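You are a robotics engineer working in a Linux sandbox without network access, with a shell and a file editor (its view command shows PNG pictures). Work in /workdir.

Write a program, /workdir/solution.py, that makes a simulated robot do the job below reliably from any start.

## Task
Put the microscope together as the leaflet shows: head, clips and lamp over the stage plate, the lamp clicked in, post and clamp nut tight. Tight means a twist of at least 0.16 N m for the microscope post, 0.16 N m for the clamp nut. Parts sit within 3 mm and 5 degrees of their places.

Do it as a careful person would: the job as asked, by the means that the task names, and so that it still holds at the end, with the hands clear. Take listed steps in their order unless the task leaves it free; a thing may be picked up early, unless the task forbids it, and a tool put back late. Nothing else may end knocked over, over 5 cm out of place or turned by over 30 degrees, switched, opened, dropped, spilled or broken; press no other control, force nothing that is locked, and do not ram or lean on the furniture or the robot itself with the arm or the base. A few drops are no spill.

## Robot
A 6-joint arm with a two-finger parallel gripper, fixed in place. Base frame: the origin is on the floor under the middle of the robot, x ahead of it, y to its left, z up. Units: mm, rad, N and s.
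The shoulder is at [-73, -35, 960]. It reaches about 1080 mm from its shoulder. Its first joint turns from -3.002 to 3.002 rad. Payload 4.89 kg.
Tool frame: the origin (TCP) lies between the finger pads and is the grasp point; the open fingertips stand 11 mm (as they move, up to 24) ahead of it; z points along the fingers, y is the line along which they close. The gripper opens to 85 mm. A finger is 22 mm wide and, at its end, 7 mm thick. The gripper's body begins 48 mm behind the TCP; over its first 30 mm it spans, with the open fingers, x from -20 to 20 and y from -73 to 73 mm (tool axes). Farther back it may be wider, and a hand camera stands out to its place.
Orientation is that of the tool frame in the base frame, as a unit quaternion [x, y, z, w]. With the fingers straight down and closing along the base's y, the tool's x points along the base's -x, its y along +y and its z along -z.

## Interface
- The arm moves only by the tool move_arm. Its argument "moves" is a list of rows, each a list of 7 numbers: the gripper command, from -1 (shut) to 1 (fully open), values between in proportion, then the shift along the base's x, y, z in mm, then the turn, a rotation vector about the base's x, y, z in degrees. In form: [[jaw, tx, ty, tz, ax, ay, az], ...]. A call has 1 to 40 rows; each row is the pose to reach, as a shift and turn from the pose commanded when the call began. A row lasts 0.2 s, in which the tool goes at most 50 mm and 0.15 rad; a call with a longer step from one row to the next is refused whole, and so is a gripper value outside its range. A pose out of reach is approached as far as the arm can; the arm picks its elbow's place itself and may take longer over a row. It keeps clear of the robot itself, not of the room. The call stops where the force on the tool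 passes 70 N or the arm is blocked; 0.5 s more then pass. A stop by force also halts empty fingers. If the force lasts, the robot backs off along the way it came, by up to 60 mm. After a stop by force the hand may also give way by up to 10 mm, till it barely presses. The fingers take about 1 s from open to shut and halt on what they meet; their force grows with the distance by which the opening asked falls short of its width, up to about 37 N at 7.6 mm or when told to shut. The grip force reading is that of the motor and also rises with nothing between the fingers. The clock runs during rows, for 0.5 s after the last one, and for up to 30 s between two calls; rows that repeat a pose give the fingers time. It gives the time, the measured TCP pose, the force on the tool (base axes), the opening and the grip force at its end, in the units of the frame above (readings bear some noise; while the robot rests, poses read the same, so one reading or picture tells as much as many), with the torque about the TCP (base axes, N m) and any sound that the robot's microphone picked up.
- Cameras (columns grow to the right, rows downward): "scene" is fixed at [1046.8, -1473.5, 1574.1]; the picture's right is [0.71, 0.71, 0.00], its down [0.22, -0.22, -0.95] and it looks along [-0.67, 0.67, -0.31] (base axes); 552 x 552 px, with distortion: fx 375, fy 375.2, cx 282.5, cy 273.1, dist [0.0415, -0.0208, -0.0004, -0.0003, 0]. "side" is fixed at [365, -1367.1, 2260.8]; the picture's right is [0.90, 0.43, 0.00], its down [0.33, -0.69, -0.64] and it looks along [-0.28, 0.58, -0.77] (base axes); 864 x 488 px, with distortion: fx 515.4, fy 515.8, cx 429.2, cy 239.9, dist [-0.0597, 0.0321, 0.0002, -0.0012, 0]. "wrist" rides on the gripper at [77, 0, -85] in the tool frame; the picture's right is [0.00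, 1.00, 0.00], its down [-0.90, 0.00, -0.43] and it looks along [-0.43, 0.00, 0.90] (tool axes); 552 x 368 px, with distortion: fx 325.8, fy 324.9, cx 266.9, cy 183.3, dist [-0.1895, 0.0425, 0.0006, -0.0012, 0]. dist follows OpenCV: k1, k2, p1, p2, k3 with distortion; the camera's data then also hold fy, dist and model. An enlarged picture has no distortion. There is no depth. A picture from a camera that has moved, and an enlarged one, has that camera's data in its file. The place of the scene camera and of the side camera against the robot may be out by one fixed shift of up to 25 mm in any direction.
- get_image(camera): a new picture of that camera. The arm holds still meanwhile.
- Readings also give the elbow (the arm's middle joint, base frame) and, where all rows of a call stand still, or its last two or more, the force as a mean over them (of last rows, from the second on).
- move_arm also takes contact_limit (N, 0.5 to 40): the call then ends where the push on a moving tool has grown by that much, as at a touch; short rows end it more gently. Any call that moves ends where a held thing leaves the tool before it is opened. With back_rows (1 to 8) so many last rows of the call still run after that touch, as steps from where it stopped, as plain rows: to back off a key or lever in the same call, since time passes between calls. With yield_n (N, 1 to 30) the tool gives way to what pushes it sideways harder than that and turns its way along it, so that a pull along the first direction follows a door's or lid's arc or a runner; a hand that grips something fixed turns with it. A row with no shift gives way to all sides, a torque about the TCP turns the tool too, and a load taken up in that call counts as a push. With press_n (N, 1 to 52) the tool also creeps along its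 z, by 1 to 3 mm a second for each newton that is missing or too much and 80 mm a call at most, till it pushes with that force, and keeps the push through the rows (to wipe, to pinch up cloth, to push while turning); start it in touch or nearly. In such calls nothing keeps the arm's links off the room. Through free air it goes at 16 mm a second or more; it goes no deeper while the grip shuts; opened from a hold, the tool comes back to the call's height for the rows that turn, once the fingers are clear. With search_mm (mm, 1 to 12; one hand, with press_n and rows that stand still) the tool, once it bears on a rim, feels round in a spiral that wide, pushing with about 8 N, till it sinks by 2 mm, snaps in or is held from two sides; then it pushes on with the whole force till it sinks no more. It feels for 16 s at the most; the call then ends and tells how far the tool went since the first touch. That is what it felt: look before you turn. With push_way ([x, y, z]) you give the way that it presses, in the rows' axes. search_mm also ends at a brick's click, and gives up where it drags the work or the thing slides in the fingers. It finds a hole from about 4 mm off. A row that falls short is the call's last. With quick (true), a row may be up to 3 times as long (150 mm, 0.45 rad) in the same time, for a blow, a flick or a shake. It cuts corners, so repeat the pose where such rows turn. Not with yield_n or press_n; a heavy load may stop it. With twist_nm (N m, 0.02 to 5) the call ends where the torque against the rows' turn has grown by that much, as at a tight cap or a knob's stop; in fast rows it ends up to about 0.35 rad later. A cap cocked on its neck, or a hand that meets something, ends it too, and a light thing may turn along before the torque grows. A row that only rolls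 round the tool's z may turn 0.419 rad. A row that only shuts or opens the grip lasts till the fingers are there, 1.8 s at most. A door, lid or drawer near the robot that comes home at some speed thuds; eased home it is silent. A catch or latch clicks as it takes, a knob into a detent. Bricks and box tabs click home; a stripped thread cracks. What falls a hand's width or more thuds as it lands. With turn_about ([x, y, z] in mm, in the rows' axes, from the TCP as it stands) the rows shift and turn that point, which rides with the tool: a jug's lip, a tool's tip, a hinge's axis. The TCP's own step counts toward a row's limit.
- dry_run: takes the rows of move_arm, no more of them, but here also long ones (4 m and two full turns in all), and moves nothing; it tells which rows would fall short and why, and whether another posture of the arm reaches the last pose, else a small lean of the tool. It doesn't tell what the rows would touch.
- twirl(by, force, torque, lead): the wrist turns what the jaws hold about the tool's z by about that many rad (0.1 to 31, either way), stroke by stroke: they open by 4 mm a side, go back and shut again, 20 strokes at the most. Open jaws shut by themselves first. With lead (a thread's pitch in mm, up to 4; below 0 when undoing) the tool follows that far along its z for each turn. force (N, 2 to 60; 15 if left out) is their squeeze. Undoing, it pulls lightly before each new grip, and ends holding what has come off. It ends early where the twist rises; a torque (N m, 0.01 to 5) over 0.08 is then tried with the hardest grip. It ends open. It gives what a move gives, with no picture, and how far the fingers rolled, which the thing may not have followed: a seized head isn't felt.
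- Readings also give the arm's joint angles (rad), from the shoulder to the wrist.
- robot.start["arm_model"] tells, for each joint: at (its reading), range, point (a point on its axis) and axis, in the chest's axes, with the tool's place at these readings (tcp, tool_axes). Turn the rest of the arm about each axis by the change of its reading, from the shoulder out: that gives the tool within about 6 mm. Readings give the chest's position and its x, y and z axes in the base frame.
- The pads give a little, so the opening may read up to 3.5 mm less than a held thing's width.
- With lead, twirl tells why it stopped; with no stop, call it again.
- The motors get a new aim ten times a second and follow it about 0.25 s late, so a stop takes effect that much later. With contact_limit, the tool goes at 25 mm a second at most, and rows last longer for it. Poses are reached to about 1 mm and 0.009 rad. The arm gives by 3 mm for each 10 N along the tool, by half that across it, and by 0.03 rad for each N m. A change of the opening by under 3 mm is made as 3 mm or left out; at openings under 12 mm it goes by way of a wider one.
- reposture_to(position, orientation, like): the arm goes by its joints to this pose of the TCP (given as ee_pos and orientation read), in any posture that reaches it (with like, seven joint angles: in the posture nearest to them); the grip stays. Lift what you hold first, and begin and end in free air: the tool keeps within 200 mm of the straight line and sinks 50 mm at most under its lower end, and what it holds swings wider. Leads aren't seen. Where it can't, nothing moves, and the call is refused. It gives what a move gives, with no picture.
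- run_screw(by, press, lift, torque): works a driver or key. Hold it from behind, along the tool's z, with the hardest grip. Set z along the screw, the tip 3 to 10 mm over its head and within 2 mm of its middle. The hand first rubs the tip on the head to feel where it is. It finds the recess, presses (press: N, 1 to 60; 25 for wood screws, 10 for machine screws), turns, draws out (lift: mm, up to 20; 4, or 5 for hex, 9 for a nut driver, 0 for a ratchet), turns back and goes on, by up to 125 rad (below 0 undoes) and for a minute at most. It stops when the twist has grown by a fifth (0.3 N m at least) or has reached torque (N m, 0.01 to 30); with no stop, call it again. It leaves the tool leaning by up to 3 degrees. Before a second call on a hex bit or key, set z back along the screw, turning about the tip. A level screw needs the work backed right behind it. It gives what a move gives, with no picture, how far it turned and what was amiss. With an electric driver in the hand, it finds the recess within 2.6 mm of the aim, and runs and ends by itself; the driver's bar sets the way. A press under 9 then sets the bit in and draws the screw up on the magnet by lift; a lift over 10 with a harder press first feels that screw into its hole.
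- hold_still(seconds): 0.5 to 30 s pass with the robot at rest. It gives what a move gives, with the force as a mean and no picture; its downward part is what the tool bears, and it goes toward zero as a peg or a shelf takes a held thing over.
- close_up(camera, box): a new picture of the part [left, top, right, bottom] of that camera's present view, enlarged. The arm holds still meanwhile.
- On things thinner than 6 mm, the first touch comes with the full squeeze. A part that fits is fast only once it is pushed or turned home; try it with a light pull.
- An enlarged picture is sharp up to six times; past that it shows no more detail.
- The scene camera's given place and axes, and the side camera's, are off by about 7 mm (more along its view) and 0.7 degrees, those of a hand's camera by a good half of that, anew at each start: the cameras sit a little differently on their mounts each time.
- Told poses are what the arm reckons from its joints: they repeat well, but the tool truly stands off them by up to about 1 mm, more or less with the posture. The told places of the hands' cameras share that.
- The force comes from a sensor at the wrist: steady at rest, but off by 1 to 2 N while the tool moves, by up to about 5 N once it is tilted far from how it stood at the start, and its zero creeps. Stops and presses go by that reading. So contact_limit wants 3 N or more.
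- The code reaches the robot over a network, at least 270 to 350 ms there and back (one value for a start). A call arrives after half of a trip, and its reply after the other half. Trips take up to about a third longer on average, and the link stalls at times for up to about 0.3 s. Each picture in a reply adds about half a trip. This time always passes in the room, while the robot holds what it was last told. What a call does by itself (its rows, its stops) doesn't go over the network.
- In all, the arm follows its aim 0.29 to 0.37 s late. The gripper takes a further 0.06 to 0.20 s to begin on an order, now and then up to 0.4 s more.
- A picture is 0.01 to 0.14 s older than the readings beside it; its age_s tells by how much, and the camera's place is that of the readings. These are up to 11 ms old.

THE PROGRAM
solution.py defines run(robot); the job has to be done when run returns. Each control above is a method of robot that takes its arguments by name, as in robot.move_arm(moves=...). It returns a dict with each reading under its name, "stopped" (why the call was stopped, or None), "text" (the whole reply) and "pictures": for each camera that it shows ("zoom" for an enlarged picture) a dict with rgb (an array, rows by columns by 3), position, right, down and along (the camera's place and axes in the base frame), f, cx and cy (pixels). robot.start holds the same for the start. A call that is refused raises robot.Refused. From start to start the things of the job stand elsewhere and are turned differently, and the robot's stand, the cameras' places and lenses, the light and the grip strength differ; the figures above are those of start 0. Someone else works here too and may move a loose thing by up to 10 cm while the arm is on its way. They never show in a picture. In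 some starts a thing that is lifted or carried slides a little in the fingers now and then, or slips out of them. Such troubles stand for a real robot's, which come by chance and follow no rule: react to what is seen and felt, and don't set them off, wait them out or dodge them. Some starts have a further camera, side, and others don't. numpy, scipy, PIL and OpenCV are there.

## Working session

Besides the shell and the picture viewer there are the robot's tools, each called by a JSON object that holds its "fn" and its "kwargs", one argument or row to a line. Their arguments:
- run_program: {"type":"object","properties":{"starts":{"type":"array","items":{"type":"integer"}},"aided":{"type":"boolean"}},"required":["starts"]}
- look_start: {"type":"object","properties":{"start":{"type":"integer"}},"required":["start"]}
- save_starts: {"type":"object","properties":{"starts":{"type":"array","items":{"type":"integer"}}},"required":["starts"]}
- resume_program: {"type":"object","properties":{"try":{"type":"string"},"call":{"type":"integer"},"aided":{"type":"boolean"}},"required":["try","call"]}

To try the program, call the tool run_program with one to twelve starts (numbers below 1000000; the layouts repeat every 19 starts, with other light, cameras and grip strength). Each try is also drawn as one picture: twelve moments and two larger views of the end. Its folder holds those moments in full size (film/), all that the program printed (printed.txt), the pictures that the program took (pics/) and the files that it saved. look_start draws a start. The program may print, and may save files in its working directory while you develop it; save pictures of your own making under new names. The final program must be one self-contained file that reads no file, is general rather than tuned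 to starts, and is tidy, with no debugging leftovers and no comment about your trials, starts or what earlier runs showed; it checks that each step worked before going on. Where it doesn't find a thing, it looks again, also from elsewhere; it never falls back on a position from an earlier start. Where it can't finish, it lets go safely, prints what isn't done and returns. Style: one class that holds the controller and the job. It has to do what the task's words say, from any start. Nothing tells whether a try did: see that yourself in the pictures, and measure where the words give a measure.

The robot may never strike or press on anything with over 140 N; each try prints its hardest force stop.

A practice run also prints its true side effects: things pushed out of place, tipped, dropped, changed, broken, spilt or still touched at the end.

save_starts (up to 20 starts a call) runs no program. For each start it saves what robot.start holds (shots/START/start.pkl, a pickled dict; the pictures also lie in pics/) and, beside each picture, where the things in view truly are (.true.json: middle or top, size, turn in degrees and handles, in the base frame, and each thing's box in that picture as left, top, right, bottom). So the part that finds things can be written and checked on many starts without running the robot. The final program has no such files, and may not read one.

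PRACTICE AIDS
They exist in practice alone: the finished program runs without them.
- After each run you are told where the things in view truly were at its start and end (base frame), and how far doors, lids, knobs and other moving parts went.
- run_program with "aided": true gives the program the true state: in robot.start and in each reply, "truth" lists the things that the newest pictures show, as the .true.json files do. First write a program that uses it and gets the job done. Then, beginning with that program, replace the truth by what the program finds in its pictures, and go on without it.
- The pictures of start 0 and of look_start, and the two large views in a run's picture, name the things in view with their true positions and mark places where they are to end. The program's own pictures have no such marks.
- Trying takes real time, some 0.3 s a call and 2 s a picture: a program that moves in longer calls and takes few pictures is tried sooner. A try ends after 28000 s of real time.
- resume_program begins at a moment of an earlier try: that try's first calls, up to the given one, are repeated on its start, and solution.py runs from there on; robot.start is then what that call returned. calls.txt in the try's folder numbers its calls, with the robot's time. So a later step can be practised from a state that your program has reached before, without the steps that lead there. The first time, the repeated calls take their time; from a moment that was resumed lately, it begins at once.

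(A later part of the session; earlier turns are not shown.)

```bash
cd /workdir/dev; cat ctl_4.py
```

```text
    # ---------------------------------------------------------------- keeping clear

    def obstacles(self, *without):
        return np.vstack([self.cloud(name) for name in self.things if name not in without and name != self.held])

    def ground(self, T):
        """The height of what lies under T: a tray's floor or the bench."""
        over = any(np.all(np.abs((inv(self.things[name]) @ T)[:2, 3]) < [155, 120]) for name in TRAYS if name in self.things)
        return self.floor + 4 * over

    def elbow_room(self, T, boxes):
        """The least of the reach to spare, the wrist's gap to bench and parts, and the gap to the leaflet."""
        _, joints, spare = self.posture(T)
        corners = apply(T, corners_of(boxes))
        x, y, z = apply(inv(self.things['foot']), np.vstack([corners, joints])).T
        radius = np.r_[np.zeros(len(corners)), [WRIST_RADIUS] * len(joints)]
        leaflet = np.max([0.9 * (LEAFLET_DISTANCE + 0.5 * z - y), z - 270, np.abs(x) - 330], axis=0) - radius
        gaps = [joints[:, 2].min() - self.floor - 25]
        if gaps[0] < 320:
            gaps += [np.linalg.norm(joints - apply(P, MIDDLES[kind_of(name)]), axis=1).min() - RADII[kind_of(name)]
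                     for name, P in self.things.items() if name in STEPS and name != self.held]
        return min(spare + 10, leaflet.min(), min(gaps) - WRIST_RADIUS)

    def clearance(self, T, cloud):
        """The gap in mm between the hand at T, with what it holds, and everything else."""
        bodies = [(T, hand_boxes(self.width))]
        if self.held:
            load = CLOUDS[kind_of(self.held)]
            bodies.append((T @ self.grasp, np.array([[load.min(axis=0), load.max(axis=0)]])))
        least = min(30, self.elbow_room(*bodies[0]))
        for P, boxes in bodies:
            p = apply(inv(P), cloud)
            p = p[p[:, 2] < boxes[:, 1, 2].max() + 30]
            p = p[np.all((p > boxes[:, 0].min(axis=0) - 30) & (p < boxes[:, 1].max(axis=0) + 30), axis=1)]
            gaps = np.linalg.norm(np.clip(p, boxes[:, :1], boxes[:, 1:]) - p, axis=2)
            least = min(gaps.min(initial=least), apply(P, corners_of(boxes))[:, 2].min() - self.floor - 4)
        return least

    def backed(self, T):
        """T drawn back along the fingers till the hand is in the clear."""
        cloud = self.obstacles()[::2]
        ways = [T @ pose(-back * Z) for back in range(30, 111, 10)]
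        return max(ways, key=lambda U: min(12, self.clearance(U, cloud)))

    def raised(self, T, height):
        """T brought up to this height, and in toward the shoulder as far as the reach asks."""
        T = pose([*T[:2, 3], max(height, T[2, 3])], T[:3, :3])
        inward = unit((self.shoulder - T[:3, 3]) * [1, 1, 0])
        for _ in range(30):
            if self.posture(T)[2] > 3:
                break
            T = pose(5 * inward) @ T
        return T

    def travel(self, goal):
        """Goes to goal, up and over whatever stands in the way."""
        cloud = self.obstacles()[::3]
        best = (-np.inf, None)
        for rise in (None, 0, 25, 50, 80, 110, 150, 200, 260, 330):
            stops = [self.tool, goal]
            if rise is not None:
                stops[1:1] = [self.raised(T, max(self.tool[2, 3], goal[2, 3]) + rise) for T in stops]
            middle = stops[len(stops) // 2 - 1:][:2]
            gap = min(self.clearance(T, cloud) for T in middle[:1] + self.between(*middle, 20))
            if gap > best[0]:
                best = (gap, stops)
            if gap >= 12:
                break
        gap, stops = best
        if gap < 3:
            raise Trouble('there is no free way for the hand')
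        step = 30 if self.held else 45
        if not self.follow([T for a, b in zip(stops, stops[1:]) for T in self.between(a, b, step) + [b]], settle=1):
            raise Trouble('the arm was stopped on its way')

    def look(self, points, count=2, distance=230, without=()):
        """Views of these points from count well spread places that the hand can take."""
        centre = (points.min(axis=0) + points.max(axis=0)) / 2
        radius = np.linalg.norm(points - centre, axis=1).max() + 8
        bearing = np.degrees(np.arctan2(*(centre - self.shoulder)[1::-1]))
        cloud, blockers = self.obstacles()[::3], self.shapes_near(centre, 160, without)
        points = points[::1 + len(points) // 150]
        places = []
        for turn, slant, farther in itertools.product(range(-120, 121, 30), (8, 24, 38, 52), (0, 70)):
            T = self.viewpoint(centre, distance + farther, bearing + turn, slant)
            if self.clearance(T, cloud) > 14:
                eye = apply(T, CAMERA_MOUNT[:3, 3])
                seen = np.mean(cast(blockers, eye, points)[0] > 0.99)
                places.append((T, unit(eye - centre), seen - abs(slant - 24) / 150 - abs(turn) / 900 - farther / 300))
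        if not places:
            raise Trouble('there is no place to look from')
        chosen = []
        for _ in range(count):
            chosen.append(max(places, key=lambda place: place[2] + min(
                [0.8] + [np.arccos(min(1, place[1] @ other[1])) + 0.1 * np.linalg.norm(turn_between(place[0], other[0]))
                         for other in chosen])))
        way = sorted((place[0] for place in chosen), key=lambda T: self.posture(T)[0][3])
        roll = self.posture(self.tool)[0][3]
        if abs(self.posture(way[-1])[0][3] - roll) < abs(self.posture(way[0])[0][3] - roll):
            way.reverse()
        views = []
        for T in way:
            self.travel(T)
            views.append(self.picture(centre, radius))
        return views

    # ---------------------------------------------------------------- choosing a grip

    @staticmethod
    def grips(kind, T):
        """Ways to grip a part: the tool's pose in its frame with the fingertips on its axis, and the strip gripped."""
        flat = np.degrees(np.arctan2(T[2, 1], T[2, 0]))
        found = []
        for y, low, high, width, turns in GRIPS[kind]:
            if kind == 'lamp' and abs(T[2, 2]) < 0.7:
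                turns = turns + [flat, flat + 180]
            for turn, lean, share in itertools.product(turns, np.arange(-180, 180, 7.5), (0.15, 0.45, 0.75, 1.05)):
                R = rot(Z, turn) @ rot(Y, lean) @ DOWN
                G = pose([0, y, low + share * (high - low)], R) @ pose([0, 0, -tip(width)])
                strip = apply(inv(G), y * Y + np.outer(np.arange(low, high, 0.5), Z))
                strip = strip[np.abs(strip[:, 0]) < 10, 2] - tip(width)
                depth = min(strip.max() + 8 * abs(np.sin(np.radians(lean))), strip.min() + 32)
                if abs(lean) > 5 or share < 0.2:
                    grip = dict(G=G, width=width, lean=lean, strip=strip, depth=depth)
                    found.append(dict(grip, least=grip_cost(grip, depth)))
        return found

    def room(self, T, width, play, cloud):
        """How far the hand at T can go on along its z, opened by play a side and as far from all beside it."""
        boxes = hand_boxes(width)
        low, high = boxes[:, 0, :2] - play * 0.7, boxes[:, 1, :2] + play * 0.7
        low[:3, 1], high[4:7, 1] = width / 2 + 0.5, -width / 2 - 0.5
        high[:4, 1] += play
        low[4:8, 1] -= play
        low[8:], high[8:], boxes[8:, 1, 2] = boxes[8:, 0, :2] - 8, boxes[8:, 1, :2] + 8, boxes[8:, 1, 2] + 6
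        x, y, z = apply(inv(T), cloud).T
        near = (np.abs(y) < high[:, 1].max()) & (z < np.where(np.abs(x) < 25, 65, -25))
        x, y, z = x[near], y[near], z[near]
        inside = (x > low[:, :1]) & (x < high[:, :1]) & (y > low[:, 1:]) & (y < high[:, 1:])
        ahead = np.where(inside, z - boxes[:, 1, 2:], 40).min(initial=40)
        lowest = apply(T, corners_of(hand_boxes(width + 2 * play)) + (tip(width) - tip(width + 2 * play)) * Z)[:, 2].min()
        return min(ahead, (lowest - self.ground(T)) / -T[2, 2]) - 1.3 / -T[2, 2]

    def station(self, name, T, grips, final=False):
        """A place where a part may be taken or put: its poses there, what is near, and how each grip would lean."""
        kind = kind_of(name)
        cloud = self.obstacles(name)
        away = np.linalg.norm(cloud[:, :2] - T[:2, 3], axis=1)
        cloud = cloud[(away < 160 + 2 * (cloud[:, 2] - self.floor)) & ((away < 65) | (np.arange(len(cloud)) % 3 == 0))]
        poses = np.array(spins(kind, T))
        tools = np.einsum('sij,gjk->gsik', poses[:, :3, :3], np.array([grip['G'][:3, :3] for grip in grips]))
        up = tools[..., 2, :]
        lean = (np.arccos(np.clip(-up[..., 2], -1, 1)) / 0.8) ** 2 + (up[..., 1] / 0.3) ** 2
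        lean[(up[..., 2] > -0.4) | (np.abs(up[..., 1]) > 0.45)] = np.inf
        for tool in self.failed_grips:
            if np.linalg.norm(tool[:3, 3] - T[:3, 3]) < 2 * RADII[kind] + 20:
                lean += 1.5 * (np.einsum('gsik,ik->gs', tools, tool[:3, :3]) > 2.8)
        if final:
            lean += np.array([[np.inf if grip['width'] < 8 or kind in SCREWED and grip['lean']
                               else (grip['lean'] / (40 if kind == 'lamp' else 20)) ** 2] for grip in grips])
        return dict(kind=kind, poses=poses, cloud=np.vstack([cloud, cloud[::3] - 15 * Z]), lean=lean, known={})

    @staticmethod
    def blocks_sight(cloud, tool, target):
        """Whether a point of the cloud stands in the camera's line of sight to target."""
        way = unit(apply(tool, CAMERA_MOUNT[:3, 3]) - target)
        offsets = cloud[cloud[:, 2] > target[2] + 15] - target
        return np.any(np.sum(offsets ** 2, axis=1) - (offsets @ way) ** 2 < 50)

    def option(self, station, grips, i):
        """The best way to have the part in grip i at a station: cost, depth, play and the part's pose."""
        if i not in station['known']:
            grip, ways = grips[i], []
            for P, lean in zip(station['poses'], station['lean'][i]):
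                if lean < np.inf:
                    tool = P @ grip['G']
                    spare = min(self.elbow_room(pose(up * Z) @ tool, hand_boxes(60)) for up in (0, 30))
                    if spare > 12:
                        blind = self.blocks_sight(station['cloud'], tool, apply(P, MIDDLES[station['kind']]))
                        ways.append((lean + 6 / spare + 0.1 * self.posture(tool)[0][3] ** 2 + 1.5 * blind, P))
            best = (np.inf, (np.inf, 0, 0, None))
            for (cost, P), (play, risk) in itertools.product(sorted(ways, key=lambda way: way[0]), ((6, 0), (3.5, 1), (2, 3))):
                if cost + risk + grip['least'] < best[0] - 0.1:
                    near = np.vstack([station['cloud'], apply(P, CLOUDS[station['kind']][::2])])
                    depth = min(self.room(P @ grip['G'], grip['width'], play, near), grip['depth'])
                    if cost + risk + grip_cost(grip, depth) < best[0]:
                        best = (cost + risk + grip_cost(grip, depth), (cost + risk, depth, play, P))
            station['known'][i] = best[1]
        return station['known'][i]

    def link(self, a, b, grips, limit):
        """The best move of a part from station a to b in one grip, if there is one that costs less than limit."""
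        bounds = a['lean'].min(axis=1) + b['lean'].min(axis=1) + [grip['least'] for grip in grips]
        best = None
        for i in np.argsort(bounds):
            if bounds[i] >= limit - 0.3:
                break
            take = self.option(a, grips, i)
            if take[0] + b['lean'][i].min() + grip_cost(grips[i], take[1]) < limit:
                put = self.option(b, grips, i)
                depth = min(take[1], put[1])
                cost = take[0] + put[0] + grip_cost(grips[i], depth)
                if cost < limit:
                    limit = cost
                    best = dict(grips[i], cost=cost, depth=depth, G=grips[i]['G'] @ pose(depth * Z),
                                take=take[3], take_play=take[2], put=put[3], put_play=put[2])
        return best

    def lay_bys(self, name, rests, shun=None):
        """Poses in which a part may be set down, in these rests, at the freest spot of each tray."""
        kind, cloud = kind_of(name), self.obstacles(name)[::2]
        poses = []
        for tray_pose in (self.things[tray_name] for tray_name in TRAYS if tray_name in self.things):
            spots = apply(tray_pose, list(itertools.product(range(-100, 101, 10), range(-60, 61, 10), [0])))
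            gaps = np.linalg.norm(spots[:, None, :2] - cloud[:, :2], axis=2)
            free = (gaps - 0.4 * (cloud[:, 2] - self.floor)).min(axis=1)
            far = np.maximum(0, np.linalg.norm((spots - self.shoulder)[:, :2], axis=1) - 720)
            if shun is not None:
                free[np.linalg.norm((spots - shun)[:, :2], axis=1) < 125] = -np.inf
            best = spots[np.argmax(free - far / 5)]
            for rest in rests if free.max() > -np.inf else ():
                alike = kind in ROUND and abs(rest[2, 2]) > 0.99
                poses += [pose(best, rot(Z, yaw)) @ rest for yaw in range(0, 360, 360 if alike else 30)]
        plan = KDTree(cloud[:, :2])
        return [P for P in poses if plan.query(apply(P, CLOUDS[kind][::3])[:, :2])[0].min() > 6]

    def route(self, name, goal, limit):
        """The next move of a part toward goal: straight there, or to a place from where it is easier."""
        kind, T = kind_of(name), self.things[name]
        grips = self.grips(kind, T)
        start, end = self.station(name, T, grips), self.station(name, goal, grips, True)
        best = self.link(start, end, grips, limit)
        total = best['cost'] if best else np.inf
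        if total < 7:
            return dict(best, name=name, aim='goal')
        best = best and dict(best, name=name, aim='goal')
        if kind == 'clip' and T[2, 2] < -0.5:
            places = [(P, 'flip') for P in self.lay_bys(name, [pose(-28 * Y) @ resting(kind, rot(X, FLIP_ANGLE), 6)])]
        else:
            places = [(P, 'floor') for P in self.lay_bys(name, [r for r in floor_rests(kind) if r[2, 2] > T[2, 2] - 0.2])]
        if kind == 'lamp' and 'optics-tray' in self.things:
            places += [(self.things['optics-tray'] @ pose(LAMP_HOLDER, rot(Z, yaw)), 'holder') for yaw in range(0, 360, 30)]
        for P, aim in places:
            middle = self.station(name, P, grips)
            first = self.link(start, middle, grips, min(limit, total - 2))
            if first:
                cost = first['cost'] + 2 * (aim == 'holder')
                if aim != 'flip':
                    second = self.link(middle, end, grips, min(limit, total - cost))
                    cost += second['cost'] if second else 22 - 8 * P[2, 2] if P[2, 2] > T[2, 2] + 0.4 else np.inf
                if cost < total - 0.2:
                    best, total = dict(first, name=name, aim=aim), cost
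        return best

    def aside(self, name, shun):
        """A move that sets a part down, as it lies, well away from the point shun, if there is one."""
        kind, T = kind_of(name), self.things[name]
        grips = self.grips(kind, T)
        start, best = self.station(name, T, grips), None
        for P in self.lay_bys(name, [r for r in floor_rests(kind) if abs(r[2, 2] - T[2, 2]) < 0.2], shun):
            best = self.link(start, self.station(name, P, grips), grips, best['cost'] - 0.2 if best else 9) or best
        return best and dict(best, name=name, aim='floor')

    def plan(self, name, goal):
        """The next move to make for a part; where it is hemmed in, that of a loose neighbour."""
        move = self.route(name, goal, 7.5)
        if move:
            return move
        here = self.cloud(name)[::4]
        gaps = {other: np.linalg.norm(self.cloud(other)[::4, None] - here, axis=2).min()
                for other in self.loose() if other != name}
        neighbours = sorted((other for other in gaps if gaps[other] < 60), key=gaps.get)
        for others in [[other] for other in neighbours] + [neighbours] * (len(neighbours) > 1):
            hidden = {other: self.things.pop(other) for other in others}
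            helps = self.route(name, goal, 7.5)
            self.things.update(hidden)
            for other in others if helps else ():
                self.locate(other)
                move = self.aside(other, here.mean(axis=0))
                if move:
                    return move
        move = self.route(name, goal, 15)
        if not move:
            raise Trouble('there is no way to grip it', weight=2)
        return move
```

```bash
cd /workdir/dev; cat ctl_5.py
```

```text
    # ---------------------------------------------------------------- handling

    def portrait(self, kind, T):
        return self.picture(apply(T, MIDDLES[kind]), RADII[kind] + 8)

    def in_hand(self, enough):
        """The held part's pose in the tool as a picture shows it, and how much of its outline was seen."""
        kind = kind_of(self.held)
        view = self.portrait(kind, self.tool @ self.grasp)
        pads = pose((tip(self.width) - 6) * Z)
        sag = -self.tool[2, :3] * [1, 0, 1]
        others = self.shapes_near(self.tool[:3, 3], 130, [self.held])
        best = (self.grasp, -1.0)
        for slide, turn in itertools.product((0, 4, 8, 13, -4, 19), (0, 10, -10, 22, -22, 40, -40)):
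            guess = self.tool @ pose(slide * sag) @ pads @ pose(R=rot(Y, turn)) @ inv(pads) @ self.grasp
            T, support = fit(SHAPES[kind], guess, [view], others, slack=(3, 0.3, 3, 0.7, 7, 2), axes=self.tool[:3, :3],
                             pivot=apply(inv(self.grasp), pads[:3, 3]), wobble=0.01)[:2]
            if support > best[1] + 0.03:
                best = (inv(self.tool) @ T, support)
            if best[1] > enough:
                break
        return best

    def check_grasp(self):
        """Looks whether the held part has slid in the fingers, and allows for that."""
        before, support_before = self.seen_grasp
        now, support = self.in_hand(support_before - 0.12)
        distance, angle = apart(kind_of(self.held), now, before)
        self.note('grasp', self.held, support, now, before)
        if support < 0.3:
            raise Trouble('it does not lie in the fingers as it should')
        if distance > 1.2 or angle > 2.5:
            self.grasp, self.seen_grasp = now @ inv(before) @ self.grasp, (now, support)

    def pick(self, move):
        """Grips a part, after a last look at it from just before the fingers."""
        name, kind = move['name'], kind_of(move['name'])
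        self.set_jaws(move['width'] + 2 * move['take_play'])
        start = self.backed(move['take'] @ move['G'])
        self.travel(start)
        view = self.portrait(kind, move['take'])
        T, support = self.refine(name, move['take'], [view], (1.5, 1, 0.6, 0.4))
        self.note('before', name, support, T)
        blockers = self.shapes_near(self.middle(name), 110, [name])
        in_sight = np.mean(cast(blockers, view['T'][:3, 3], self.cloud(name)[::10])[0] > 0.99) > 0.6
        if in_sight and (support < 0.4 or apart(kind, T, move['take'])[0] > 4.5):
            raise Trouble('it has been moved')
        T = self.refine(name, move['take'], self.views[name] + [view], (1, 0.6, 0.4, 0.3))[0]
        grip = pose(apply(T, MIDDLES[kind]) - apply(move['take'], MIDDLES[kind])) @ move['take'] @ move['G']
        self.move(grip, step=10, contact_limit=6)
        self.note('down', name, 0, self.tool, grip)
        if np.linalg.norm(self.tool[:3, 3] - grip[:3, 3]) > 2.5:
            self.move(start, step=10)
            raise Trouble('the fingers met something on their way to it')
        self.set_jaws(0)
        if not -4 < self.width - move['width'] < 2:
            self.release(move['width'] + 2 * move['take_play'])
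            raise Trouble('the fingers did not close on it as they should')
        self.held, self.held_width, self.free_force = name, self.width, self.force
        self.grasp = pose(-Y * (inv(self.tool) @ grip)[1, 3]) @ inv(self.tool) @ T
        self.seen_grasp = self.in_hand(0.55)
        self.note('shut', name, self.seen_grasp[1], self.seen_grasp[0], self.grasp)
        if self.seen_grasp[1] < 0.5 or np.any(np.greater(apart(kind, self.seen_grasp[0], self.grasp), (2.5, 4))):
            self.seen_grasp = (self.grasp, 0.7)

    def lift(self, axis, height):
        if not self.move(pose(height * axis) @ self.tool, step=6, contact_limit=20):
            raise Trouble('it does not come free')

    def release(self, width):
        """Takes the load off what is held, opens to this width and backs away."""
        if self.held:
            self.move(pose(0.2 * (self.force - self.free_force)) @ self.tool, settle=1)
            self.shift(self.held, self.tool @ self.grasp)
            self.held = None
        self.set_jaws(width)
        self.move(self.backed(self.tool), step=12)

    def left(self, place, axis):
        """How far the held part still is above this place."""
        return ((self.tool @ self.grasp)[:3, 3] - place[:3, 3]) @ axis

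    def lower(self, place, axis, depth, short=0.0, base=None):
        """Brings the held part over place and down along axis till it is no more than short above it."""
        if base:
            in_base = inv(self.things[base]) @ place
        self.travel(pose((depth + 20) * axis) @ place @ inv(self.grasp))
        for search in (3, 5, 7):
            self.check_grasp()
            if base:
                if not self.base_stands(base):
                    raise Trouble(f'the {base} has been moved')
                place = self.things[base] @ in_base
            self.free_force = self.force
            end = place @ inv(self.grasp)
            way = self.between(self.tool, pose((depth + 14) * axis) @ end, 5)
            self.follow(way + self.between(way[-1], pose(-(1 if base else 4) * axis) @ end, 5), contact_limit=5)
            self.note('touch', self.held, self.left(place, axis), self.tool @ self.grasp, place)
            if depth and self.left(place, axis) > short + (1.8 if short else 3):
                self.jolted = True
                self.press(axis, 8, search_mm=search)
                self.note('felt', self.held, self.left(place, axis), self.tool @ self.grasp, place)
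            if self.left(place, axis) < short + (3 if depth else 6):
                return
            self.lift(axis, depth + 20 - self.left(place, axis))
        raise Trouble('it does not go into its place')

    def straighten(self, name):
        """Turns the held part in its seat till it points the right way; the head takes the arm round with it."""
        self.things[name] = self.tool @ self.grasp
        turn = about(self.things[name][:3, 3], self.askew(name))
        if name == 'head' and abs(self.askew('arm')) > 1:
            turn = about(self.things['arm'][:3, 3], self.askew('arm') + np.copysign(HEAD_PLAY, self.askew('arm'))) @ turn
        self.move(turn @ self.tool, step=1, turn=0.015)
        self.note('turned', self.held, 0, self.tool @ self.grasp, self.goal(name))

    def click_in(self):
        for force in (26, 36):
            if 'lamp' not in self.fastened:
                self.press(Z, force)
                self.note('pressed', 'lamp', self.left(self.goal('lamp'), Z), self.tool @ self.grasp, self.goal('lamp'))

    def tighten(self, aim, width):
        """Turns what is between the jaws on in small steps, with the hardest grip; returns the highest twist felt."""
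        zero, twist = self.reply['wrist_torque'][2], 0.0
        self.set_jaws(0)
        for count in range(26):
            self.move(self.tool @ pose(R=rot(Z, 2.7)), turn=0.03, settle=1)
            twist = max(twist, self.reply['wrist_torque'][2] - zero)
            self.note('twist', self.held, self.reply['wrist_torque'][2] - zero, None)
            if twist > aim or count > 7 and twist < SNUG:
                break
        self.set_jaws(width)
        return twist

    def screw_in(self, name, width):
        """Spins a part that stands on its thread down with a light grip, and then tightens it."""
        T = self.things[name] = self.tool @ self.grasp
        self.held = None
        centred = pose([*T[:2, 3], self.tool[2, 3]], swing(self.tool[:3, 2], -Z) @ self.tool[:3, :3])
        if np.linalg.norm((centred - self.tool)[:3, 3]) > 2 or self.tool[2, 2] > -np.cos(np.radians(2)):
            self.set_jaws(width)
            self.move(centred, step=3)
        squeeze, snug = 12, SNUG
        for _ in range(9):
            self.command(self.robot.twirl, by=31, force=squeeze, torque=snug, lead=PITCH)
            self.jaw = self.width / 42.5 - 1
            self.note('twirl', name, self.left(self.goal(name), Z), self.tool, centred)
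            if 'torque asked' in self.reply['text']:
                self.move(pose(self.tool[:3, 3], centred[:3, :3]))
                if self.tighten(TIGHT[name], width) > ENOUGH:
                    self.fastened.add(name)
                    break
                squeeze, snug = squeeze + 4, snug + 0.025
        self.things[name] = pose([*T[:2, 3], self.goal(name)[2, 3]], self.goal(name)[:3, :3])

    def flip(self, start):
        """Rights a clip that hangs leaf down in the fingers by drawing the leaf's tip over the tray."""
        self.travel(pose(12 * Z) @ start @ inv(self.grasp))
        self.check_grasp()
        knob = 6 * Z
        flat = start[:3, :3] @ rot(X, -FLIP_ANGLE)
        first = start @ inv(self.grasp)
        upright = turn_between(pose(), pose(R=swing(first[:3, 2], -Z)))
        stops = [first]
        for angle in np.linspace(FLIP_ANGLE, 16, 18):
            height = -((CLOUDS['clip'] - knob) @ rot(X, angle).T)[:, 2].min()
            drawn = 56 * (np.cos(np.radians(angle)) - np.cos(np.radians(FLIP_ANGLE)))
            centre = np.r_[(apply(start, knob) + drawn * flat[:, 1])[:2], self.floor + 3.5 + height]
            R = rotvec(upright * np.clip((48 - angle) / 28, 0, 1)) @ first[:3, :3]
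            stops.append(pose(centre, R) @ pose(-apply(self.grasp, knob)))
        self.free_force = self.force
        self.follow([T for a, b in zip([self.tool] + stops, stops) for T in self.between(a, b, 5, 0.07)], contact_limit=18)
        self.note('flipped', self.held, 0, self.tool, stops[-1])
        self.grasp = inv(self.tool) @ pose(centre, flat @ rot(X, 16)) @ pose(-knob)

    # ---------------------------------------------------------------- the job

    def carry(self, move, engaged):
        """Lifts the part just gripped and brings it to where the move puts it."""
        name, aim = move['name'], move['aim']
        base, _, depth = STEPS[name]
        self.lift(self.goal(name)[:3, 2] if engaged else Z, depth + 10 if engaged else 18)
        if aim == 'goal':
            place = pose(-PLATE_DROP * Z * (name == 'plate')) @ move['put']
            self.lower(place, place[:3, 2], depth, SHORT.get(name, 0), base)
        elif aim == 'flip':
            self.flip(move['put'])
        else:
            self.lower(move['put'], Z, depth * (aim == 'holder'))

    def advance(self, wanted):
        """Makes the next move toward fitting a part; returns the name of the part that was handled."""
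        if wanted == 'arm' and 'head' in self.done:
            wanted = 'head'
            self.locate(wanted)
        move = self.plan(wanted, pose(PLATE_DROP * Z * (wanted == 'plate')) @ self.goal(wanted))
        name = move['name']
        engaged = self.engaged(name)
        in_seat = move['aim'] == 'goal' and (engaged if name in FASTENED else self.seated(name))
        width = move['width'] + 2 * move['put_play']
        self.note('plan', move)
        try:
            self.pick(move)
            if not in_seat:
                self.carry(move, engaged)
            elif name not in SCREWED:
                self.straighten(name)
        except Trouble:
            self.failed_grips.append(move['take'] @ move['G'])
            self.put_back(move, in_seat)
            raise
        if name == 'lamp' and in_seat:
            self.click_in()
        elif name in SCREWED and move['aim'] == 'goal':
            self.screw_in(name, width)
        self.release(width)
        return name

    def put_back(self, move, in_seat):
        """Sets what is still held down where it was taken from, or failing that below the hand."""
        if self.held and not in_seat:
            try:
                self.travel(pose(35 * Z) @ move['take'] @ inv(self.grasp))
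            except Trouble:
                if not self.held:
                    return
            self.free_force = self.force
            self.move(pose(-Z * (self.tool[2, 3] - self.floor)) @ self.tool, step=5, contact_limit=5)
        if self.held:
            self.release(move['width'] + 2 * move['take_play'])

    def install(self, name):
        """Works on one step of the leaflet till pictures show it done; returns the counts of moves and mishaps."""
        moves = mishaps = 0
        self.failed_grips = []
        reviewed = name not in self.things or self.engaged(name)
        while moves < 10 and mishaps < 8:
            try:
                if not reviewed:
                    reviewed = True
                    self.review(name)
                if self.jolted:
                    self.check_foot()
                self.locate(name)
                if self.sits(name):
                    self.done.append(name)
                    return moves, mishaps
                if self.engaged(name) and (name in self.fastened or name not in FASTENED):
                    self.corrections[name] = min(3, self.corrections[name] + 1)
                if STEPS[name][0] != 'foot':
                    self.measure(STEPS[name][0])
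                handled = self.advance(name)
                moves += 1
                if handled != name:
                    self.locate(handled)
            except Trouble as trouble:
                print(f'{name}: {trouble}')
                self.jolted = True
                mishaps += trouble.weight
        raise Trouble(f'the {name} could not be fitted')

    def find_work(self):
        for _ in range(3):
            foot = self.search_foot()
            if foot is not None:
                self.things['foot'] = foot
                if self.calibrate():
                    self.survey()
                    return
                self.camera_error = pose()
        raise Trouble('the microscope foot cannot be found')

    def assemble(self):
        """Takes the leaflet's steps in their order, and goes back to any that an inspection calls into doubt."""
        fitted = set()
        for _ in range(4 * len(STEPS)):
            name = next((name for name in STEPS if name not in self.done), None)
            if name is None:
                return
            self.note('step', name)
            try:
                moves, mishaps = self.install(name)
            except Trouble:
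                if not (name in fitted and name in self.things and self.engaged(name)):
                    raise
                self.doubtful.append(name)
                self.done.append(name)
                continue
            fitted.add(name)
            if moves and name in ('nut', 'head') and 'arm' in self.done:
                self.done.remove('arm')
            if mishaps or moves and (name == 'nut' or 'head' in self.done and name != 'eyepiece 1'):
                self.inspect()
        raise Trouble('the parts do not stay in their places')

    def run(self):
        try:
            if not self.things:
                self.find_work()
            self.assemble()
        except Trouble as trouble:
            print(f'Stopped: {trouble}.')
        with contextlib.suppress(Trouble):
            self.move(self.raised(self.tool, self.floor + 350))
        undone = [name for name in STEPS if name not in self.done or name in self.doubtful]
        print(f'Not done: {", ".join(undone)}.' if undone else 'The microscope is assembled.')
```

```bash
cd /workdir/dev; cat ctl_1.py ctl_2.py
```

```text
CAMERA_MOUNT = pose([77, 0, -85], Rotation.from_matrix([[0, -0.9028, -0.43], [1, 0, 0], [0, -0.43, 0.9028]]).as_matrix())
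DOWN = np.diag([-1.0, 1.0, -1.0])
BENCH_GUESS = 740.0
WRIST_RADIUS = 62.0
LEAFLET_DISTANCE = 160.0  # from the middle of the foot to the leaflet that stands behind it


def tip(width):
    """How far the fingertips stand ahead of the TCP at this opening."""
    return 24.3 - 57.15 * (1 - np.sqrt(1 - ((width / 2 - 5.87) / 57.15) ** 2))


def hand_boxes(width):
    """The fingers, links, body and camera as boxes (low and high corners) in the tool frame."""
    h, t = width / 2, tip(width)
    side = np.array([[[-11, h, t - 7], [11, h + 8, t]], [[-11, h, t - 38], [11, h + 13, t - 7]],
                     [[-19, h, t - 60], [19, h + 32, t - 38]], [[-20, 0, -90], [20, max(h + 32, 68), -50]]])
    other = np.stack([side[:, 0], side[:, 1]], axis=1)
    other[:, :, 1] = -side[:, ::-1, 1]
    return np.vstack([side, other, [[[-52, -42, -150], [40, 42, -70]], [[40, -17, -125], [104, 17, -78]],
                                    [[-45, -45, -300], [45, 45, -150]]]])


class MicroscopeJob:
    """Controls the arm and assembles the microscope."""

    def __init__(self, robot):
        self.robot = robot
        model = robot.start['arm_model']
        points = np.array(model['point']) + robot.start['chest position']
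        side = unit(model['axis'][1])
        flat = points - np.outer(points @ side, side)
        self.shoulder = points[0]
        self.side_offset = (points[6] - points[0]) @ side
        self.upper_arm = np.linalg.norm(flat[3] - flat[1])
        self.forearm = np.linalg.norm(flat[4] - flat[3])
        tcp, axes = np.array(model['tcp']) + robot.start['chest position'], np.array(model['tool_axes'])
        self.hand_length = (tcp - points[5]) @ axes[2]
        self.wrist_length = (points[4] - points[6]) @ unit(model['axis'][5])
        self.roll_limit = model['range'][6][1]
        self.lens = robot.start['pictures']['wrist']
        self.camera_error = pose()
        self.jaw, self.held_width = 1.0, 0.0
        self.things, self.done, self.held, self.grasp = {}, [], None, pose()
        self.views, self.last_seen, self.fastened = {}, {}, set()
        self.corrections = dict.fromkeys(STEPS, 0)
        self.failed_grips, self.doubtful, self.jolted = [], [], False
        self.seen_grasp, self.free_force = (pose(), 0.0), np.zeros(3)
        self.floor, self.white = BENCH_GUESS, np.ones(3)
        self.take(robot.start)

    # ---------------------------------------------------------------- arm

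    def take(self, reply):
        self.reply = reply
        self.tool = pose(reply['ee_pos'], Rotation.from_quat(reply['orientation']).as_matrix())
        self.force = np.array(reply['contact_force'], float)
        self.width = float(reply['gripper_width'])

    def command(self, control, **arguments):
        """Calls one of the robot's controls, and notices a click or a lost part."""
        try:
            self.take(control(**arguments))
        except self.robot.Refused as refusal:
            raise Trouble(f'the robot refused a move ({refusal})') from None
        if self.held == 'lamp' and 'snap' in self.reply['text']:
            self.fastened.add('lamp')
        if self.held and ('left the tool' in self.reply['text']
                          or self.width < min(self.held_width - 3, 0.6 * self.held_width)):
            name, self.held = self.held, None
            self.last_seen[name] = apply(self.tool @ self.grasp, MIDDLES[kind_of(name)])
            del self.things[name]
            self.set_jaws(max(60, self.held_width + 10))
            raise Trouble('it slipped out of the fingers')

    def posture(self, T):
        """Elbow-up posture for the tool pose T: the angles that orient the tool, the wrist's
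        joints and the reach to spare in mm (negative where T can't be taken)."""
        z = T[:3, 2]
        wrist = T[:3, 3] - self.hand_length * z
        r = wrist - self.shoulder
        pan = np.arctan2(r[1], r[0]) - np.arcsin(min(1.0, self.side_offset / np.hypot(r[0], r[1])))
        out, side = np.array([np.cos(pan), np.sin(pan), 0]), np.array([-np.sin(pan), np.cos(pan), 0])
        axis = unit(np.cross(side, z))
        inner = wrist + self.wrist_length * axis
        span = np.hypot((inner - self.shoulder) @ out, inner[2] - self.shoulder[2])
        roll = np.arctan2(-axis @ T[:3, 1], axis @ T[:3, 0])
        angles = np.array([pan, np.arctan2(axis[2], -axis @ out), np.arccos(side @ z), roll])
        spare = min(self.upper_arm + self.forearm - 8 - span, span - 240, 300 * (self.roll_limit - 0.12 - abs(roll)))
        return angles, np.array([wrist, inner, inner - self.side_offset * side]), spare

    @staticmethod
    def orientation(angles):
        pan, pitch, yaw, roll = angles
        out, side = np.array([np.cos(pan), np.sin(pan), 0]), np.array([-np.sin(pan), np.cos(pan), 0])
        axis = -out * np.cos(pitch) + Z * np.sin(pitch)
        z = side * np.cos(yaw) + np.cross(axis, side) * np.sin(yaw)
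        x = axis * np.cos(roll) + np.cross(z, axis) * np.sin(roll)
        return np.c_[x, np.cross(z, x), z]

    def between(self, a, b, step=40.0, turn=0.13):
        """Poses from a (left out) to b on a straight line, turning the way the wrist's range allows."""
        qa, qb = self.posture(a)[0], self.posture(b)[0]
        n = int(max(1, np.ceil(np.linalg.norm(b[:3, 3] - a[:3, 3]) / step),
                    np.ceil(np.linalg.norm(turn_between(a, b)) / turn), np.ceil(abs(qb[3] - qa[3]) / turn)))
        while True:
            way = [pose(a[:3, 3] + (b[:3, 3] - a[:3, 3]) * k / n, self.orientation(qa + (qb - qa) * k / n))
                   for k in range(1, n + 1)]
            if max(np.linalg.norm(turn_between(p, q)) for p, q in zip([a] + way, way)) <= 1.1 * turn:
                return way
            n += 1 + n // 8

    def follow(self, way, settle=2, **options):
        """Runs through these tool poses; False if a call was stopped."""
        way = list(way) + [way[-1]] * settle
        origin = self.tool
        for first in range(0, len(way), 40):
            part = way[first:first + 40]
            rows = [[self.jaw, *(T[:3, 3] - origin[:3, 3]), *np.degrees(turn_between(origin, T))] for T in part]
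            self.command(self.robot.move_arm, moves=[[float(v) for v in row] for row in rows], **options)
            origin = part[-1]
            if self.reply['stopped'] or np.linalg.norm(self.tool[:3, 3] - origin[:3, 3]) > 15:
                return False
        return True

    def move(self, T, step=40.0, turn=0.13, **options):
        return self.follow(self.between(self.tool, T, step, turn), **options)

    def set_jaws(self, width):
        self.jaw = float(np.clip(width / 42.5 - 1, -1, 1))
        self.command(self.robot.move_arm, moves=[[self.jaw, 0, 0, 0, 0, 0, 0]] * 2)

    def press(self, axis, force, **options):
        """Pushes the held part against axis with this force."""
        rows = [[self.jaw, 0, 0, 0, 0, 0, 0]] * 8
        self.command(self.robot.move_arm, moves=rows, press_n=force, push_way=(-axis).tolist(), **options)

    def note(self, *a):
        pass

    # ---------------------------------------------------------------- pictures

    def picture(self, centre, radius):
        """An enlarged, undistorted wrist picture of the ball round centre."""
        lens = self.lens
        height, width = lens['rgb'].shape[:2]
        c = apply(inv(self.tool @ CAMERA_MOUNT @ self.camera_error), centre)
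        xy = c[:2] / c[2]
        r2 = xy @ xy
        u, v = xy * (1 + lens['dist'][0] * r2 + lens['dist'][1] * r2 * r2) * lens['f'] + [lens['cx'], lens['cy']]
        half = float(np.clip(lens['f'] * radius / c[2], height / 12, height / 2))
        wide = min(half * width / height, width / 2)
        u, v = np.clip(u, wide, width - wide), np.clip(v, half, height - half)
        shot = self.robot.close_up(camera='wrist', box=[int(u - wide), int(v - half), int(u + wide), int(v + half)])
        return self.make_view(shot['pictures']['zoom'])

    def make_view(self, shot):
        told = self.tool @ CAMERA_MOUNT
        image = cv2.GaussianBlur(np.asarray(shot['rgb'], np.float32), (0, 0), 0.9)
        return dict(image=image, told=told, T=told @ self.camera_error, f=shot['f'],
                    c=np.array([shot['cx'], shot['cy']]),
                    hand=[box(low, high, DARK, self.tool) for low, high in hand_boxes(self.width)[:8]])

    def viewpoint(self, centre, distance, heading, slant):
        """Tool pose whose camera sees centre above the fingers, looking slant degrees off the vertical."""
        R = rot(Z, heading) @ rot(Y, 15 - slant) @ DOWN
        eye = centre - distance * (R @ rot(Y, -15) @ Z)
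        return pose(eye - R @ CAMERA_MOUNT[:3, 3], R)

    # ---------------------------------------------------------------- finding the work

    def foot_in(self, view):
        """The foot's pose if this view shows it: a pale oblong of its size that bears its holes."""
        image = view['image']
        bright = image.sum(axis=2) > 0.55 * np.percentile(image.sum(axis=2), 98)
        low, cell, contours = view['T'][:2, 3] - 700, 2.0, []
        for warmth in (0.72, 0.8, 0.88, 0.96, 1.04, 1.12):
            pale = bright & (image[..., 0] > warmth * image[..., 1])
            plan = from_above(view, pale.astype(np.uint8), BENCH_GUESS + 22, low, low + 1400, cell)
            plan = cv2.morphologyEx(plan, cv2.MORPH_OPEN, np.ones((5, 5), np.uint8))
            contours += cv2.findContours(plan, cv2.RETR_EXTERNAL, cv2.CHAIN_APPROX_SIMPLE)[0]
        best = (None, 0.55)
        for contour in contours:
            centre, size, angle = cv2.minAreaRect(contour)
            short, long = sorted(np.array(size) * cell)
            if not (100 < short < 155 and 140 < long < 210):
                continue
            middle = np.r_[low + np.array(centre) * cell, BENCH_GUESS + 22]
            for flip, scale in itertools.product((0, 180), (1.0, 172 / long)):
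                eye = view['T'][:3, 3]
                T = pose(eye + (middle - eye) * scale, rot(Z, angle + flip + 90 * (size[0] > size[1])))
                T, support = fit(SHAPES['foot'], T, [view], reaches=(12, 8, 5, 3, 2, 1), slack=(20, 20, 20, 1, 1, 10))[:2]
                support *= fit(SHAPES['foot'][1:], T, [view], reaches=(1,), slack=[0.1] * 6)[1]
                if support > best[1] and abs(T[2, 3] - middle[2]) < 55:
                    best = (level(T), support)
        return best[0]

    def search_foot(self):
        """Sweeps the surroundings with the wrist camera, starting where the arm stands."""
        r = self.tool[:3, 3] - self.shoulder
        first = np.degrees(np.arctan2(r[1], r[0]))
        for radius, turn in itertools.product((500, 620), (0, -30, 30, -60, 60)):
            R = rot(Z, first + turn)
            T = pose(self.shoulder + R @ [radius, 0, 160], R @ rot(Y, -12) @ DOWN)
            if abs(first + turn) < 140 and self.move(T):
                foot = self.foot_in(self.picture(apply(T, [0, 0, 300]), 1000))
                if foot is not None:
                    return foot
        return None

    def calibrate(self):
        """Finds how the wrist camera sits on its mount, the foot's exact pose, and the light's colour."""
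        views = self.look(self.cloud('foot'), 7, 260, ['foot'])
        foot, support, self.camera_error, _ = fit(
            SHAPES['foot'], self.things['foot'], views, slack=(20, 20, 20, 0.01, 0.01, 5), camera=self.camera_error,
            reaches=(16, 12, 12, 8, 8, 5, 5, 3, 3, 2, 2, 1.2, 0.8, 0.5, 0.3, 0.3))
        self.things['foot'], self.floor = foot, foot[2, 3] - 22
        spots = apply(foot, [[[45, -40, 0], [-45, -40, 0], [-40, 40, 0], [0, 25, 0], [35, 50, 0]]])
        self.white = np.median([sample(v['image'], project(v, spots)) for v in views], axis=(0, 1, 2)) / [1, 0.97, 0.88]
        return support > 0.85

    def blueness(self, view):
        image = view['image'] / self.white
        return np.clip((image[..., 2] / (image[..., 1] + 0.002) - 1) / 0.3, 0, 1).astype(np.float32)

    def blue_patches(self, view):
        """The level poses of the tray-sized blue patches in a view."""
        low, cell = view['T'][:2, 3] - 900, 2.0
        plan = from_above(view, (self.blueness(view) > 0.5).astype(np.uint8), self.floor + 6, low, low + 1800, cell)
        plan = cv2.morphologyEx(plan, cv2.MORPH_OPEN, np.ones((2, 2)))
        found = []
        for contour in cv2.findContours(plan, cv2.RETR_EXTERNAL, cv2.CHAIN_APPROX_SIMPLE)[0]:
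            centre, size, angle = cv2.minAreaRect(contour)
            if 120 < min(size) * cell < 260 and max(size) * cell < 340:
                middle = [*(low + np.array(centre) * cell), self.floor + 4]
                found.append(pose(middle, rot(Z, angle + 90 * (size[0] < size[1]))))
        return found

    def fit_tray(self, patch, views):
        """Which tray a blue patch is, told by its holders, and its pose, taken from its outline."""
        guesses = [T for view in views for T in self.blue_patches(view) if np.linalg.norm((T - patch)[:3, 3]) < 100]
        blue = [dict(view, image=np.dstack([60 * self.blueness(view)] * 3)) for view in views]
        T = max((fit(TRAY_OUTLINE, T, blue, reaches=(10, 6, 4, 3), slack=(15, 15, 0.01, 0.01, 0.01, 5))
                 for T in guesses + [patch]), key=lambda found: found[1])[0]
        ways = [(kind, T @ pose(R=rot(Z, flip))) for kind in TRAYS for flip in (0, 180)]
        return max(ways, key=lambda way: fit(SHAPES[way[0]], way[1], views, reaches=(2, 1),
                                             slack=(1, 1, 0.1, 0.1, 0.1, 0.1))[1])

    def survey(self):
        """Looks over the trays beside the foot and finds the parts."""
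        areas = []
        for x in (0, -250, 250):
            overview = self.look(apply(self.things['foot'], [[x - 400, 0, 0], [x + 400, 0, 0]]), 1, 560)[0]
            for patch in self.blue_patches(overview):
                if all(np.linalg.norm((patch - area[1])[:3, 3]) > 150 for area in areas):
                    views = self.look(apply(patch, [[-120, -85, 0], [120, 85, 40]]), 3, 420)
                    kind, T = self.fit_tray(patch, views)
                    self.things[kind] = T
                    areas.append((views, T, (300, 230)))
            if len(areas) >= len(TRAYS):
                break
        for name in PARTS:
            T, score = self.recognise(name, areas, RESTS[kind_of(name)])
            self.note('survey', name, score, T)
            if score > 0.3:
                self.things[name] = T
```

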